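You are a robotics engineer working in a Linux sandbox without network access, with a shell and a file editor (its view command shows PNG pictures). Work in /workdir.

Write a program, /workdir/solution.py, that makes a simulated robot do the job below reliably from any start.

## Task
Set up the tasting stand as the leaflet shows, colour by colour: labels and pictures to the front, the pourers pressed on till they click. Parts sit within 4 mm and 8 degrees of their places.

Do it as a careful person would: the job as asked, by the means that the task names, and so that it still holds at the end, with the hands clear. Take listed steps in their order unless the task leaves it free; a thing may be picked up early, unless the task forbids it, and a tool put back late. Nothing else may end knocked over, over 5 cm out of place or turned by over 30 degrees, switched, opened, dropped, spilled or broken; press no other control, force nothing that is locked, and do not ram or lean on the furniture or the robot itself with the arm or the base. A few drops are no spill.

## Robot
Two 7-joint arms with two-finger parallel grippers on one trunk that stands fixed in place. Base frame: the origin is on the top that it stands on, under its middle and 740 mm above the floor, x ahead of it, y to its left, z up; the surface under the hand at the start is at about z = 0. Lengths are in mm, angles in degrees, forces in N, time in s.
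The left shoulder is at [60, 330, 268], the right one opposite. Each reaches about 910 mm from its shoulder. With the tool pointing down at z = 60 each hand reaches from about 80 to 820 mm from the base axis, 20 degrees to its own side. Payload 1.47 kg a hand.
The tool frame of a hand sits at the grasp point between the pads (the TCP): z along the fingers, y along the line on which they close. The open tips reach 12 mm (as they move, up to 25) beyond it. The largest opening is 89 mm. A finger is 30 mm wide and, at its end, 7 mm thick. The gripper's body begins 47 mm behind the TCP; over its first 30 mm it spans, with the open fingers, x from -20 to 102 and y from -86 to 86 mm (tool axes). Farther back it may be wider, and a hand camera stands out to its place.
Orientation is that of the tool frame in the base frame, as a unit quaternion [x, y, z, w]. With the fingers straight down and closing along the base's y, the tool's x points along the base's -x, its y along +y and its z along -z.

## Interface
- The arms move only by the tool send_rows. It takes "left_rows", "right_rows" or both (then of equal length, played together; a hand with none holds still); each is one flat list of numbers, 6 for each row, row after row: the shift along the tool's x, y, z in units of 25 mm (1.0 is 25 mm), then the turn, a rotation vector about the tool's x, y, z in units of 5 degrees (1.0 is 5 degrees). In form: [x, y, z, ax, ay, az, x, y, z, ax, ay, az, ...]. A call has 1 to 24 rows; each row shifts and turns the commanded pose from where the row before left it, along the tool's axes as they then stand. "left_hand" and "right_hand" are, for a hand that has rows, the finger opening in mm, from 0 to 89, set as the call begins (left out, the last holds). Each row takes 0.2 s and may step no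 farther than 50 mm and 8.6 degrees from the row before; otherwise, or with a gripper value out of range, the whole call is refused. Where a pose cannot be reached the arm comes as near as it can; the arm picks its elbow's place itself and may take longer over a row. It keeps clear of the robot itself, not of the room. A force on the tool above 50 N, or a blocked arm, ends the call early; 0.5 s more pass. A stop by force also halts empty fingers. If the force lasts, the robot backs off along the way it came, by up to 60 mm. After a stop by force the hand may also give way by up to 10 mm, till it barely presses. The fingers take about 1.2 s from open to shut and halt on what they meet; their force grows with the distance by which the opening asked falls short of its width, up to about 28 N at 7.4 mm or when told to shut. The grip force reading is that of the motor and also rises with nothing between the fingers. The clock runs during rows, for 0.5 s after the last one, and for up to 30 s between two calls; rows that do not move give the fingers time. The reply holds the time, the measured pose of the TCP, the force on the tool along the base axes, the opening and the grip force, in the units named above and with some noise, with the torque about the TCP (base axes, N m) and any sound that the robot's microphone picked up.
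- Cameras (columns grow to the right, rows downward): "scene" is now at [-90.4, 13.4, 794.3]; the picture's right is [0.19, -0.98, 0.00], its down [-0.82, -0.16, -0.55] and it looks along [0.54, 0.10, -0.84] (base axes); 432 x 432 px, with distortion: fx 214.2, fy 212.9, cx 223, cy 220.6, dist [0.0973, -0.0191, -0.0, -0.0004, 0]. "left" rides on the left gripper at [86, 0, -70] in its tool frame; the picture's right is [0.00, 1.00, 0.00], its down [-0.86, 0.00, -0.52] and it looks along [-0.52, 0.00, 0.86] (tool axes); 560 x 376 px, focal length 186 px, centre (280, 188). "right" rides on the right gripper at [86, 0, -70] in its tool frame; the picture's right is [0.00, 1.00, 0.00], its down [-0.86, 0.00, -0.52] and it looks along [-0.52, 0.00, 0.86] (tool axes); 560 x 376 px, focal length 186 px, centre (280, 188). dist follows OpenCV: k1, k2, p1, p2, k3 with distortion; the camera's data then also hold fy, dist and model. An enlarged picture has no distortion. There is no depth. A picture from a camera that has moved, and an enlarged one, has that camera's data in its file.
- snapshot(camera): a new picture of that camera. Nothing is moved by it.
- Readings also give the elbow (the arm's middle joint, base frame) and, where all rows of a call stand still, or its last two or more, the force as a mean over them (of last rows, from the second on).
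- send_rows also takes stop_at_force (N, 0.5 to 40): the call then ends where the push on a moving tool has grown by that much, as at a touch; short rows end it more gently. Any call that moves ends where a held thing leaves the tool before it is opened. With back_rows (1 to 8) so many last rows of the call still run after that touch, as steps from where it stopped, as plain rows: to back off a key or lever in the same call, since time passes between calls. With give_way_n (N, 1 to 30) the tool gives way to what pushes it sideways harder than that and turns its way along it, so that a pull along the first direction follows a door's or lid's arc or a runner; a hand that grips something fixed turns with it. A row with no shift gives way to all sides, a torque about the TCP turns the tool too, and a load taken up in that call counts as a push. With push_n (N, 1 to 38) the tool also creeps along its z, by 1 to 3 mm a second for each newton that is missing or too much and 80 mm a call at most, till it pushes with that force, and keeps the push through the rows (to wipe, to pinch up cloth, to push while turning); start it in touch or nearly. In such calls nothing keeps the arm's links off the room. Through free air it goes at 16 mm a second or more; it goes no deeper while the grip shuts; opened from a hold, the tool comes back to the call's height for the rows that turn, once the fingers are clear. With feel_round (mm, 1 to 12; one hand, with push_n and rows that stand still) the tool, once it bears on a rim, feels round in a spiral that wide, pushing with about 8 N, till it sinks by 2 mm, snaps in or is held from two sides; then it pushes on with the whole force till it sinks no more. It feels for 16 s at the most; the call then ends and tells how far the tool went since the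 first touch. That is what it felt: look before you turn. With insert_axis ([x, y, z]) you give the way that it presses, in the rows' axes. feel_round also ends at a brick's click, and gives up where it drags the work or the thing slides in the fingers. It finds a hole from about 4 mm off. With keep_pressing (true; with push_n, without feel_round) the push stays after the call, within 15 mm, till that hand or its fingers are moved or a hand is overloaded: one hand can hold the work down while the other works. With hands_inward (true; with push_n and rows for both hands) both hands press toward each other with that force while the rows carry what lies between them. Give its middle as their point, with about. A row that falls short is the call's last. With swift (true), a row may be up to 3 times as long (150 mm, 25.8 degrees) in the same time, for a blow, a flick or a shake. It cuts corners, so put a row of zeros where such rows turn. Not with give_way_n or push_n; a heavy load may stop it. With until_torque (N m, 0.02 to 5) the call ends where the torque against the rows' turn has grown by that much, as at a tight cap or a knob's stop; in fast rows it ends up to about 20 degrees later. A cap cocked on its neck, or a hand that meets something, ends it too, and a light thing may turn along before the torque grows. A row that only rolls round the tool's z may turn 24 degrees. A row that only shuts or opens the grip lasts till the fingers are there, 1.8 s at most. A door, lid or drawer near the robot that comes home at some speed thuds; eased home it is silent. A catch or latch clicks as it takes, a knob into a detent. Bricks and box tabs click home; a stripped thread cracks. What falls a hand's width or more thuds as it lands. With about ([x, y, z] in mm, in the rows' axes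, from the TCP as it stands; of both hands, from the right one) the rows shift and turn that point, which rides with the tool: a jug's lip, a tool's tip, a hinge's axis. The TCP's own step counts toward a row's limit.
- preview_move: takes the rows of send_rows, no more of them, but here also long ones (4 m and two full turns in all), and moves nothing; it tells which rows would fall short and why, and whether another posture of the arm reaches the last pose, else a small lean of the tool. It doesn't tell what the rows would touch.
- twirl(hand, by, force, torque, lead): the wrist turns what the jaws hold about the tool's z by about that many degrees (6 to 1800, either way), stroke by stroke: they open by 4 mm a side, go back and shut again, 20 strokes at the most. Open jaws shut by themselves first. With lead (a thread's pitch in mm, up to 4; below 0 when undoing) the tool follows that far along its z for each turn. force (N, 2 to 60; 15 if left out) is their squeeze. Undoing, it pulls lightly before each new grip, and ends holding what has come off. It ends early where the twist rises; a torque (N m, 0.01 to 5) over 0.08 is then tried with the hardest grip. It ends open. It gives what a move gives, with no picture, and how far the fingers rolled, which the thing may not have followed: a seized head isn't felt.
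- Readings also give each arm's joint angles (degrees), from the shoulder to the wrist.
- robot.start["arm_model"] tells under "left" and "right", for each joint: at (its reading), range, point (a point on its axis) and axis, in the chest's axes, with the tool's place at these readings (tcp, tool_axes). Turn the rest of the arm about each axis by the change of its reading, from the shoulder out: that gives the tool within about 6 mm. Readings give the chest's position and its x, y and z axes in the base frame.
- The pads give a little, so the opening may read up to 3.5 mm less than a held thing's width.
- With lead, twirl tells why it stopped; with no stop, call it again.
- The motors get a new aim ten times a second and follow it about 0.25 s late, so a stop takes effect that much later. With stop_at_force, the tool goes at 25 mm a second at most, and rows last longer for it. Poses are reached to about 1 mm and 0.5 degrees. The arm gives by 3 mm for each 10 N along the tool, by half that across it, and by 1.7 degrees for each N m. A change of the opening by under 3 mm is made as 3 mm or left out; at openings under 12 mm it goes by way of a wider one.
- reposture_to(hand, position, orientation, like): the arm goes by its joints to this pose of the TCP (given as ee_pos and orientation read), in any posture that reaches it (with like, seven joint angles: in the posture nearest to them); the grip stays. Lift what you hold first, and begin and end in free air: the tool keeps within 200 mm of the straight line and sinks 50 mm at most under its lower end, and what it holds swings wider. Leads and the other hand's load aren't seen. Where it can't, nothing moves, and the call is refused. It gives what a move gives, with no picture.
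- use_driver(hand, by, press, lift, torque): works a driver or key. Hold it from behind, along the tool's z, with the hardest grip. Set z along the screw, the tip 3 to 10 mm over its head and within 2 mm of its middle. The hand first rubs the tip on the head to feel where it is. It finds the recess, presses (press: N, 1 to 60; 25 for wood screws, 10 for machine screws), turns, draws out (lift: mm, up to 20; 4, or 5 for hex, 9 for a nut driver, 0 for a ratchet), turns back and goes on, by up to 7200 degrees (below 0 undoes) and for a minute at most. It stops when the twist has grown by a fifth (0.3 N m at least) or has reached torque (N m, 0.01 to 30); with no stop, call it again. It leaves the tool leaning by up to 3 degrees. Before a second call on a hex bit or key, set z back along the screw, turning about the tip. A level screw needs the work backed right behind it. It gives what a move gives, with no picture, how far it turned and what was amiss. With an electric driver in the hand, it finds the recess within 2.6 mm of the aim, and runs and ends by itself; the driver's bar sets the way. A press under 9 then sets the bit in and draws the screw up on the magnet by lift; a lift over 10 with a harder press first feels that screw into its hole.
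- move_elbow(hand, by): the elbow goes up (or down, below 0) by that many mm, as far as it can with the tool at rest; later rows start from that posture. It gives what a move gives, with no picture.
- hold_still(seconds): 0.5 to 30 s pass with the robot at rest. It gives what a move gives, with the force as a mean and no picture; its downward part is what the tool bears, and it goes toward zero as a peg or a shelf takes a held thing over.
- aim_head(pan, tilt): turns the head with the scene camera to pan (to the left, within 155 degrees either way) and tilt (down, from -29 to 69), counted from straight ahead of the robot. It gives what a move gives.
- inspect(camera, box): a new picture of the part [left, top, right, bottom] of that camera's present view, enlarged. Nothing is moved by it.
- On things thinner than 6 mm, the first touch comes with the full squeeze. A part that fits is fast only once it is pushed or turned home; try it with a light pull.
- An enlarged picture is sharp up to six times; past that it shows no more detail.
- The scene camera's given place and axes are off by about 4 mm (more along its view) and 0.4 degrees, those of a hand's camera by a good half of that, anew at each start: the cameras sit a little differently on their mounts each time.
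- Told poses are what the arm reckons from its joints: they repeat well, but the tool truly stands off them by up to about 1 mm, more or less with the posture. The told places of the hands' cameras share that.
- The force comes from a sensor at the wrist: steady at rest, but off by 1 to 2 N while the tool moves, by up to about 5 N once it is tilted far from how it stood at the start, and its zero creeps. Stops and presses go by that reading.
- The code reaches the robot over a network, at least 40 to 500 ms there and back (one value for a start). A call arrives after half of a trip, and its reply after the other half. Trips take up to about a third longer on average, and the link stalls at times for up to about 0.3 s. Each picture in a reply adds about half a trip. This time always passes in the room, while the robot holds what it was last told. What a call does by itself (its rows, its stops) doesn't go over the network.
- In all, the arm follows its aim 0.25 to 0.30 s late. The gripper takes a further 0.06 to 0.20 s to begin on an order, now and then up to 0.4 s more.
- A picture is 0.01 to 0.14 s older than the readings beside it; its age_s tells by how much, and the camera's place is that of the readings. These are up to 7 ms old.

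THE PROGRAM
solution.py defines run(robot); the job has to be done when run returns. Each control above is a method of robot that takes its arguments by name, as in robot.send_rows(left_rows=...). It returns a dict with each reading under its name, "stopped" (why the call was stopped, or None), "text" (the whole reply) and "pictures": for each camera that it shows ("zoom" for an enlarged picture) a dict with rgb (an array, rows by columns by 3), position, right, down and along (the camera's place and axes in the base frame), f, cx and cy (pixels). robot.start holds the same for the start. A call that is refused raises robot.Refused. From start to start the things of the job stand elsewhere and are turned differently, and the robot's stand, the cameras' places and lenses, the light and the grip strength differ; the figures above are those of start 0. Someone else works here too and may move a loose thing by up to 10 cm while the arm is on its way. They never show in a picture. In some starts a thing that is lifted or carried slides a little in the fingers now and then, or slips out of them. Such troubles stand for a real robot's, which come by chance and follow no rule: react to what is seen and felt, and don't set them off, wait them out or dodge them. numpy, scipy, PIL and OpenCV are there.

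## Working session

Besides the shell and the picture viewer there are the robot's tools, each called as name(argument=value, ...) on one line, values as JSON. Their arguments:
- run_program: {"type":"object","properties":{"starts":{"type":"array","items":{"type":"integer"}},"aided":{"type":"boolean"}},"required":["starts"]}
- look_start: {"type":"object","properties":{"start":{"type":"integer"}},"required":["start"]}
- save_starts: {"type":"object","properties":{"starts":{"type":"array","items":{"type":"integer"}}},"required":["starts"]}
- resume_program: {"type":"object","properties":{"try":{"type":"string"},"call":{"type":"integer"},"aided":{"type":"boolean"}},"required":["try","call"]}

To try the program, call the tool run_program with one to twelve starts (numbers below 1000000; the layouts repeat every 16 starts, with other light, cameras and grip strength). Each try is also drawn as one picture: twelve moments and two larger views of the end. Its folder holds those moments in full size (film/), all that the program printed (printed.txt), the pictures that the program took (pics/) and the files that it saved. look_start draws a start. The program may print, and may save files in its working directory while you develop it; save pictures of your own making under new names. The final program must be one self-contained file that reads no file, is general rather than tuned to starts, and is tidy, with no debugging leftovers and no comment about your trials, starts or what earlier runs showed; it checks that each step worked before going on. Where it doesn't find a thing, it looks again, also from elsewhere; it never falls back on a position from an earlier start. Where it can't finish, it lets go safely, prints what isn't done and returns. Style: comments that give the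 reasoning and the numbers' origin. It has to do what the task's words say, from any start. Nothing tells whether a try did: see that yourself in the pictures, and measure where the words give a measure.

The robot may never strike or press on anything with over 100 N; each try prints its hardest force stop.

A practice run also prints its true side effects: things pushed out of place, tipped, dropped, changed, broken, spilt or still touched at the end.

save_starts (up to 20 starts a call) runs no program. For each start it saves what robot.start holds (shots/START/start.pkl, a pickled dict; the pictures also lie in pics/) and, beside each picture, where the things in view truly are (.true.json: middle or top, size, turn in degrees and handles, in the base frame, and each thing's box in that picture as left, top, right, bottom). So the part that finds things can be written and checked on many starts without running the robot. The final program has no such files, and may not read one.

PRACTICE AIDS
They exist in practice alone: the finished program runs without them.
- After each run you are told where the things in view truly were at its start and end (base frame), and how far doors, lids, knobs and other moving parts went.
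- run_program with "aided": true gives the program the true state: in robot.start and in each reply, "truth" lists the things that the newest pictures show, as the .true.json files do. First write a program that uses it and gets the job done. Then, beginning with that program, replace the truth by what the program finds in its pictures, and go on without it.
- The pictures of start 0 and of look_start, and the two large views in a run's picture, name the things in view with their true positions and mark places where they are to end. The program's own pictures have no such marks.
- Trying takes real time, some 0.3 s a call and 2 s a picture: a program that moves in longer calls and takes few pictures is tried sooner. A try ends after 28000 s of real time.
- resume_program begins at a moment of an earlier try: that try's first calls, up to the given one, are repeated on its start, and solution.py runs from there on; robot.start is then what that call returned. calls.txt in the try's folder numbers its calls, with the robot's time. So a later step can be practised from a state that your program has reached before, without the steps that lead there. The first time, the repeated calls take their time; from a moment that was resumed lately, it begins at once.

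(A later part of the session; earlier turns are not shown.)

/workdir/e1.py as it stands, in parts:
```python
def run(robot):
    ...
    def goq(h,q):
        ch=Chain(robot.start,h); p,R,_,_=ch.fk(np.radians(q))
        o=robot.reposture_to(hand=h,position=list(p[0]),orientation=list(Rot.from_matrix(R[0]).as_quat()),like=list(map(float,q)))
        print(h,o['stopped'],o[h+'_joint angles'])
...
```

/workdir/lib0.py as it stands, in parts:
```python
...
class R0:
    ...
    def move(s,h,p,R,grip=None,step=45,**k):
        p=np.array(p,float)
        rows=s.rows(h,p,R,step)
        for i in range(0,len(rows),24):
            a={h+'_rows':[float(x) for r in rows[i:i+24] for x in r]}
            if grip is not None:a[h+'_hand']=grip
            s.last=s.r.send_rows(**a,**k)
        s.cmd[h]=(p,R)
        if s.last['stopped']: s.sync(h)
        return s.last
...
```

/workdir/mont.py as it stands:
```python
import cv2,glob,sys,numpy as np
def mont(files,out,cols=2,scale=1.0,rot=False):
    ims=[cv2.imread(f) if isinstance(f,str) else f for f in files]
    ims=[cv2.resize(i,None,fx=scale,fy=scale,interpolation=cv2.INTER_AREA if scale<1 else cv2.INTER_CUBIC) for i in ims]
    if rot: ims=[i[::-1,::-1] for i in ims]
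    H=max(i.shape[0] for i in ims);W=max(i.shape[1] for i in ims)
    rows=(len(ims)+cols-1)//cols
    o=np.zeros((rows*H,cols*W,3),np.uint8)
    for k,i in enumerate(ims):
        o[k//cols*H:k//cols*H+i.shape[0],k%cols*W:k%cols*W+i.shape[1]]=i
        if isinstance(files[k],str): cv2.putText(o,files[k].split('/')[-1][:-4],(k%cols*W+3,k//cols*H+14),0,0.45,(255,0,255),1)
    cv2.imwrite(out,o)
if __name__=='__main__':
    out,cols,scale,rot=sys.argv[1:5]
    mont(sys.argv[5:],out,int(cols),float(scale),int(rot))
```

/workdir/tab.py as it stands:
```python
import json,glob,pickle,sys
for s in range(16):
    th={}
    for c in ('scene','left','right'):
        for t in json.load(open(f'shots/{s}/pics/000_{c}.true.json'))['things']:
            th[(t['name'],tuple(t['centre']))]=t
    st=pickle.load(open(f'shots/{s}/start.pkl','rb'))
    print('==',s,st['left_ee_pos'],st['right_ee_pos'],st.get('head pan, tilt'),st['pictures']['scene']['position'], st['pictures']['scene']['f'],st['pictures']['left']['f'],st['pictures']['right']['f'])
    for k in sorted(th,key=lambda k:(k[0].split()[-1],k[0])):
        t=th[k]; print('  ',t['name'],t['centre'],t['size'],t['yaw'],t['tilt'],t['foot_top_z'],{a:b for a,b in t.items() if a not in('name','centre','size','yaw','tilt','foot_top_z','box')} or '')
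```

View /workdir/v/m.png

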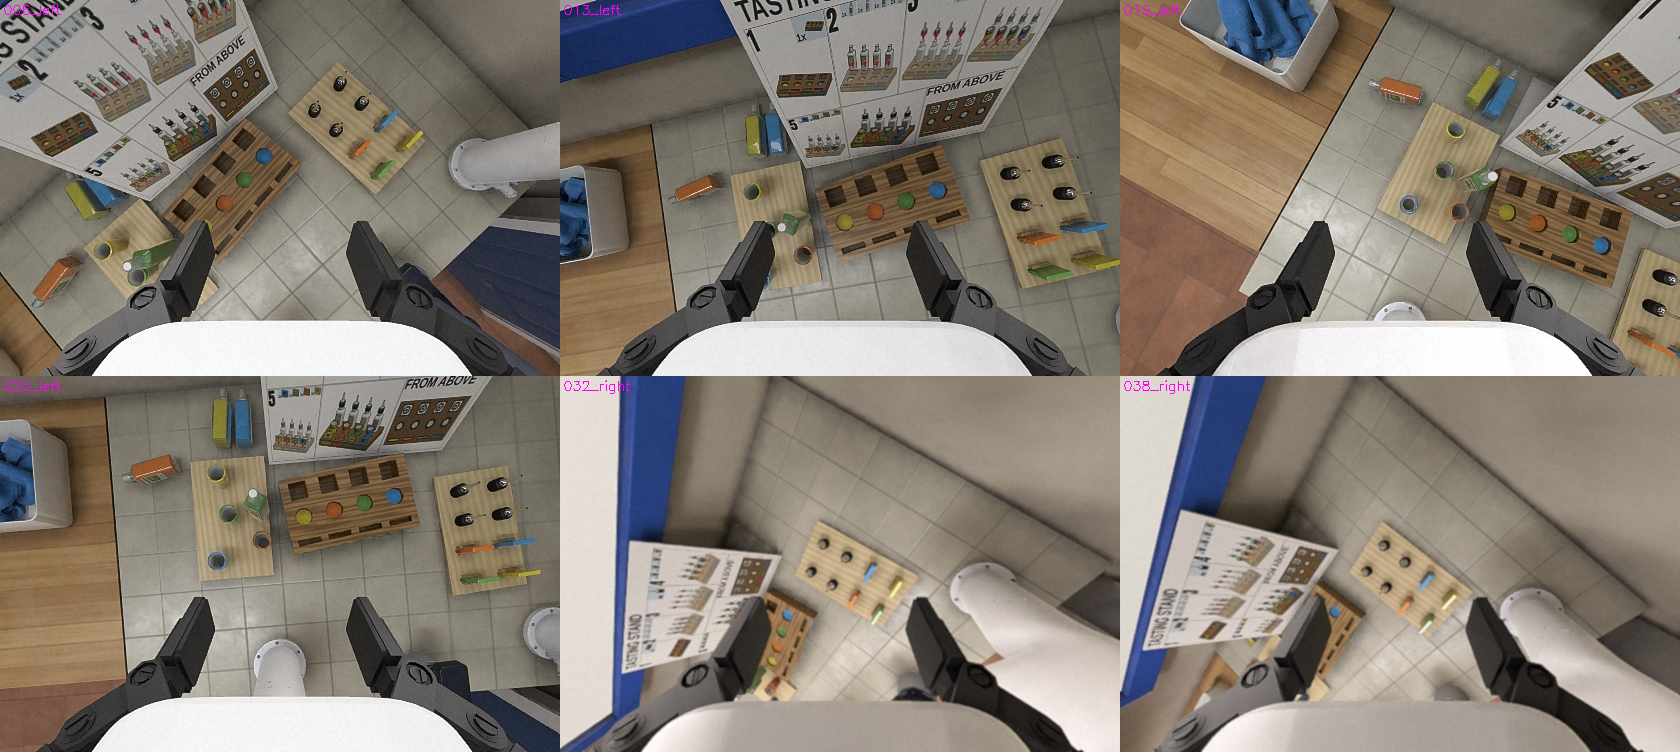

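```bash
cd /workdir && cd runs/004_start0/pics && python3 ../../../mont.py ../../../v/m.png 3 1 0 003_zoom.png 004_zoom.png 005_zoom.png 008_zoom.png 012_zoom.png 013_zoom.png 014_zoom.png 017_zoom.png 018_zoom.png 019_zoom.png 022_zoom.png 023_zoom.png
```

```text
(no output)
```

View /workdir/v/m.png

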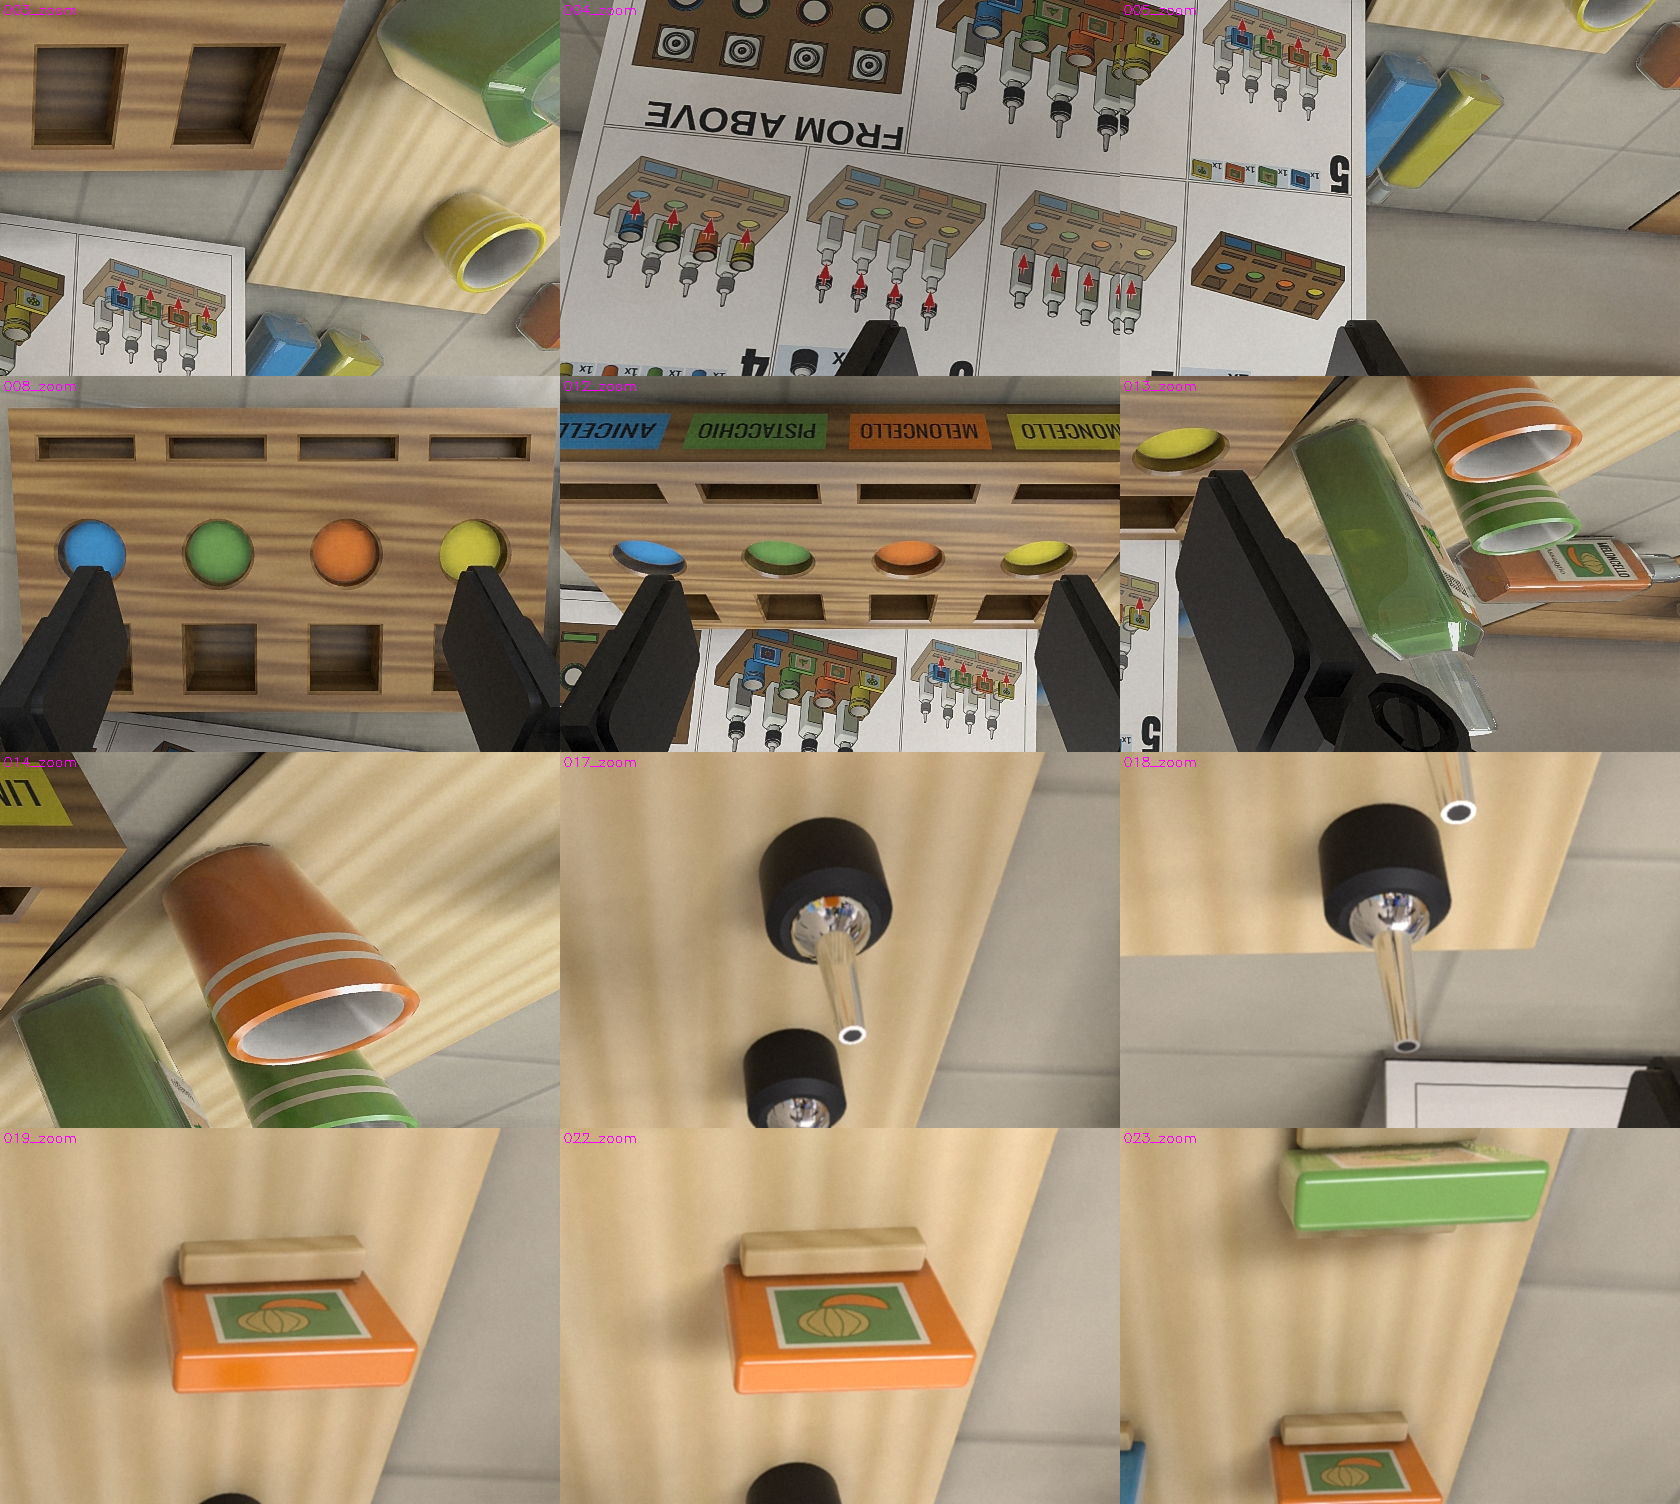

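```bash
cd /workdir && ls shots/0/pics; python3 - <<'E'
import cv2,numpy as np
from mont import mont
f=[]
for s in range(16):
    f+=[f'shots/{s}/pics/000_left.png',f'shots/{s}/pics/000_right.png']
mont(f,'v/m.png',6,0.5)
E
python3 tab.py | grep -E "==|stand|leaflet|board" | tail -32
```

```text
000_left.json
000_left.png
000_left.true.json
000_right.json
000_right.png
000_right.true.json
000_scene.json
000_scene.png
000_scene.true.json
   tasting stand [318.0, 23.0, 19.0] [290.0, 170.0, 38.0] -10.0 0 [0.0, 38.0] 
== 5 [462.0, -20.1, 356.4] [421.0, -437.6, 286.6] None [-2024.2  3768.3  1038.2] 369.7 186.0 186.0
   pourer board [328.0, -242.0, 10.0] [180.0, 290.0, 19.0] -96.0 0 [0.0, 19.0] 
   leaflet [618.0, 51.0, 133.0] [420.0, 193.0, 265.0] -93.0 0 [0.0, 265.0] 
   tasting stand [315.0, 91.0, 19.0] [290.0, 170.0, 38.0] 34.0 0 [0.0, 38.0] 
== 6 [462.2, -19.2, 304.1] [440.6, -371.8, 291.2] [18.2, 61.2] [-97.5  20.5 789. ] 183.1 186.0 186.0
   tasting stand [261.0, 117.0, 19.0] [290.0, 170.0, 38.0] -65.0 0 [0.0, 38.0] 
== 7 [462.5, -24.4, 311.5] [396.6, -371.9, 331.2] [18.3, 60.1] [-96.2  21.1 790.4] 199.8 186.0 186.0
   pourer board [308.0, -191.0, 10.0] [180.0, 290.0, 19.0] -85.0 0 [0.0, 19.0] 
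   leaflet [556.0, 113.0, 133.0] [420.0, 193.0, 265.0] -85.0 0 [0.0, 265.0] 
   tasting stand [245.0, 99.0, 19.0] [290.0, 170.0, 38.0] 4.0 0 [0.0, 38.0] 
== 8 [460.2, 53.3, 252.8] [368.6, -386.6, 324.2] [16.0, 59.7] [-95.   18.6 790.8] 152.0 186.0 186.0
   tasting stand [325.0, 54.0, 19.0] [290.0, 170.0, 38.0] -11.0 0 [0.0, 38.0] 
== 9 [459.5, -54.9, 230.9] [294.6, -446.4, 318.3] [5.0, 57.4] [-90.1   6.1 793.6] 207.1 186.0 186.0
   tasting stand [372.0, 2.0, 19.0] [290.0, 170.0, 38.0] 87.0 0 [0.0, 38.0] 
== 10 [384.0, -75.8, 306.7] [396.7, -503.0, 266.1] None [-3299.2  1652.4   978.8] 241.0 186.0 186.0
   pourer board [457.0, -369.0, 10.0] [180.0, 290.0, 19.0] -55.0 0 [0.0, 19.0] 
   tasting stand [331.0, -96.0, 19.0] [290.0, 170.0, 38.0] -70.0 0 [0.0, 38.0] 
== 11 [384.4, -75.6, 359.1] [434.9, -470.9, 306.9] None [-2189.2  3541.8  1180.7] 337.5 186.0 186.0
   leaflet [587.0, 24.0, 133.0] [420.0, 193.0, 265.0] -88.0 0 [0.0, 265.0] 
   tasting stand [343.0, 45.0, 19.0] [290.0, 170.0, 38.0] -104.0 0 [0.0, 38.0] 
== 12 [506.6, -14.7, 299.9] [366.7, -377.5, 359.5] None [-2130.   3632.2  1220.2] 464.6 186.0 186.0
   tasting stand [324.0, 76.0, 19.0] [290.0, 170.0, 38.0] -70.0 0 [0.0, 38.0] 
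== 13 [462.4, 15.6, 319.6] [359.5, -395.8, 320.6] None [-1878.   3419.1   778.1] 175.1 186.0 186.0
   pourer board [312.0, -198.0, 10.0] [180.0, 290.0, 19.0] -74.0 0 [0.0, 19.0] 
   leaflet [551.0, 60.0, 133.0] [420.0, 193.0, 265.0] -81.0 0 [0.0, 265.0] 
   tasting stand [320.0, 105.0, 19.0] [290.0, 170.0, 38.0] 103.0 0 [0.0, 38.0] 
== 14 [554.5, 10.6, 263.9] [322.4, -447.8, 361.2] [4.9, 63.4] [-97.    5.4 786.6] 183.3 186.0 186.0
   leaflet [587.0, 80.0, 133.0] [420.0, 193.0, 265.0] -77.0 0 [0.0, 265.0] 
   tasting stand [297.0, 45.0, 19.0] [290.0, 170.0, 38.0] 164.0 0 [0.0, 38.0] 
== 15 [388.3, 45.9, 304.6] [329.7, -211.2, 260.3] [16.9, 56.8] [-92.2  20.7 794.3] 191.8 186.0 186.0
   tasting stand [358.0, 118.0, 19.0] [290.0, 170.0, 38.0] -88.0 0 [0.0, 38.0] 
```

View /workdir/v/m.png

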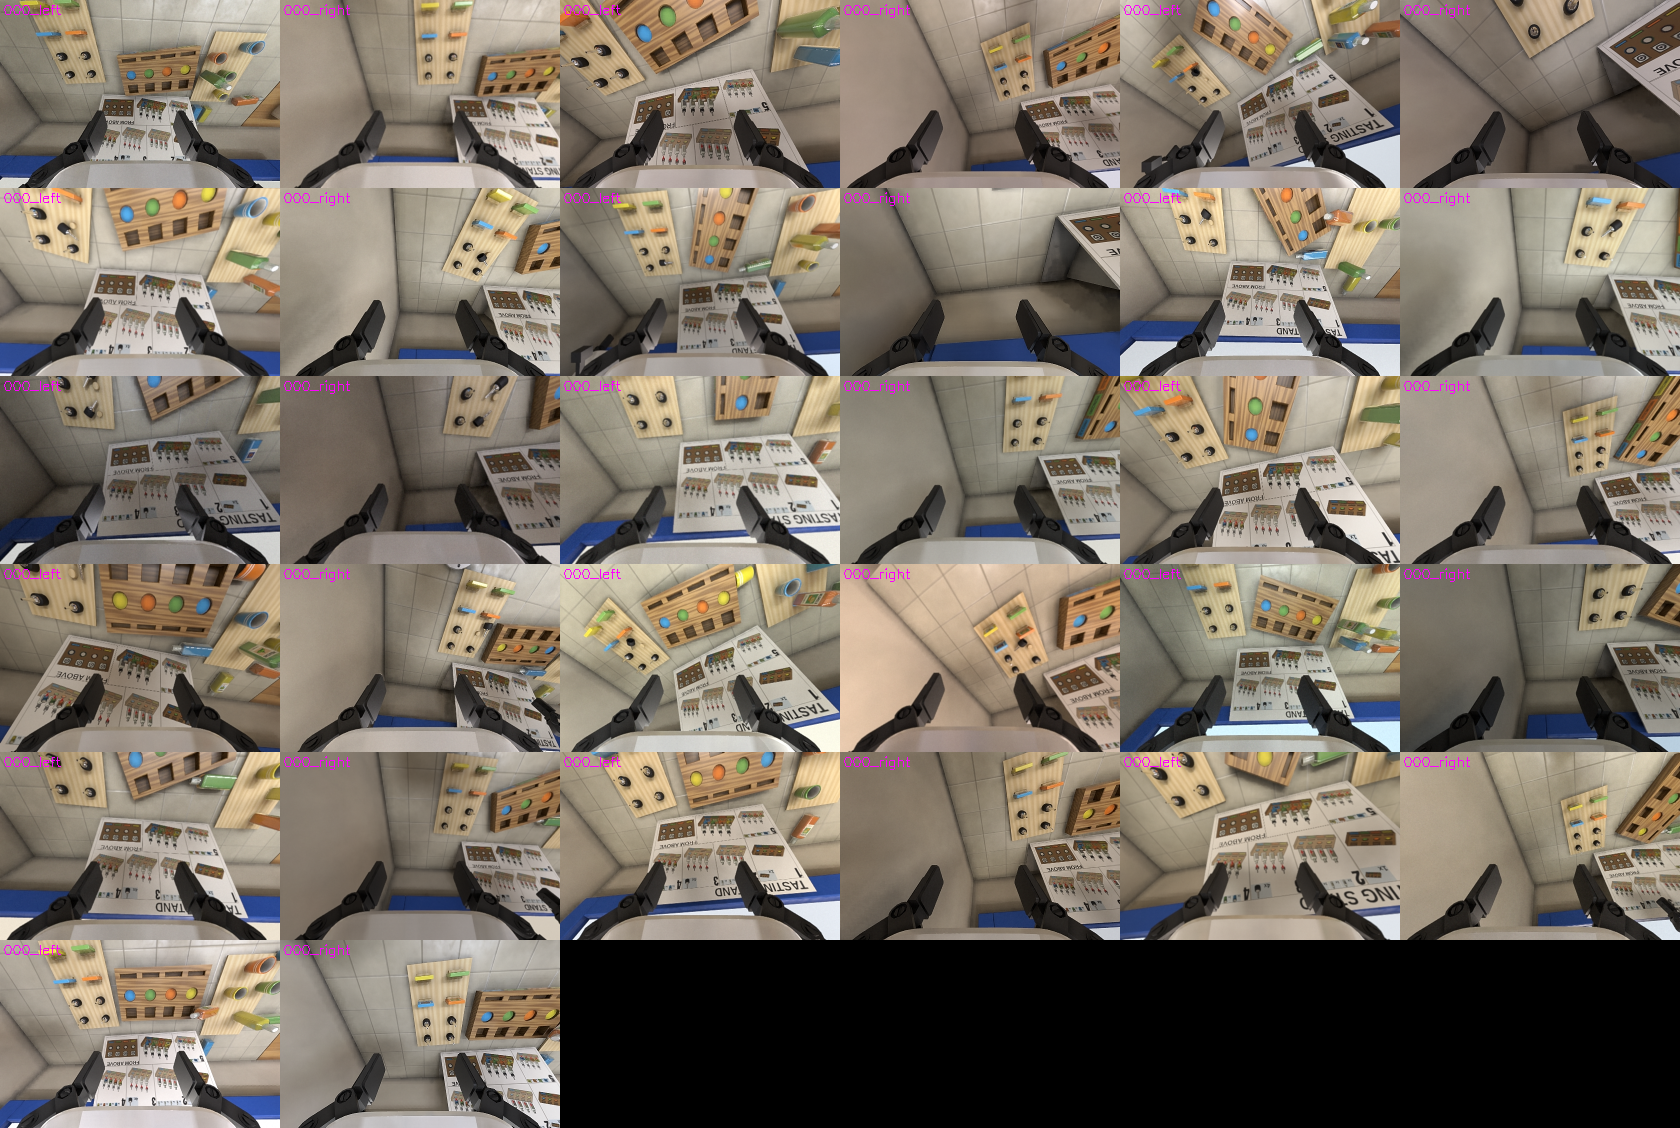

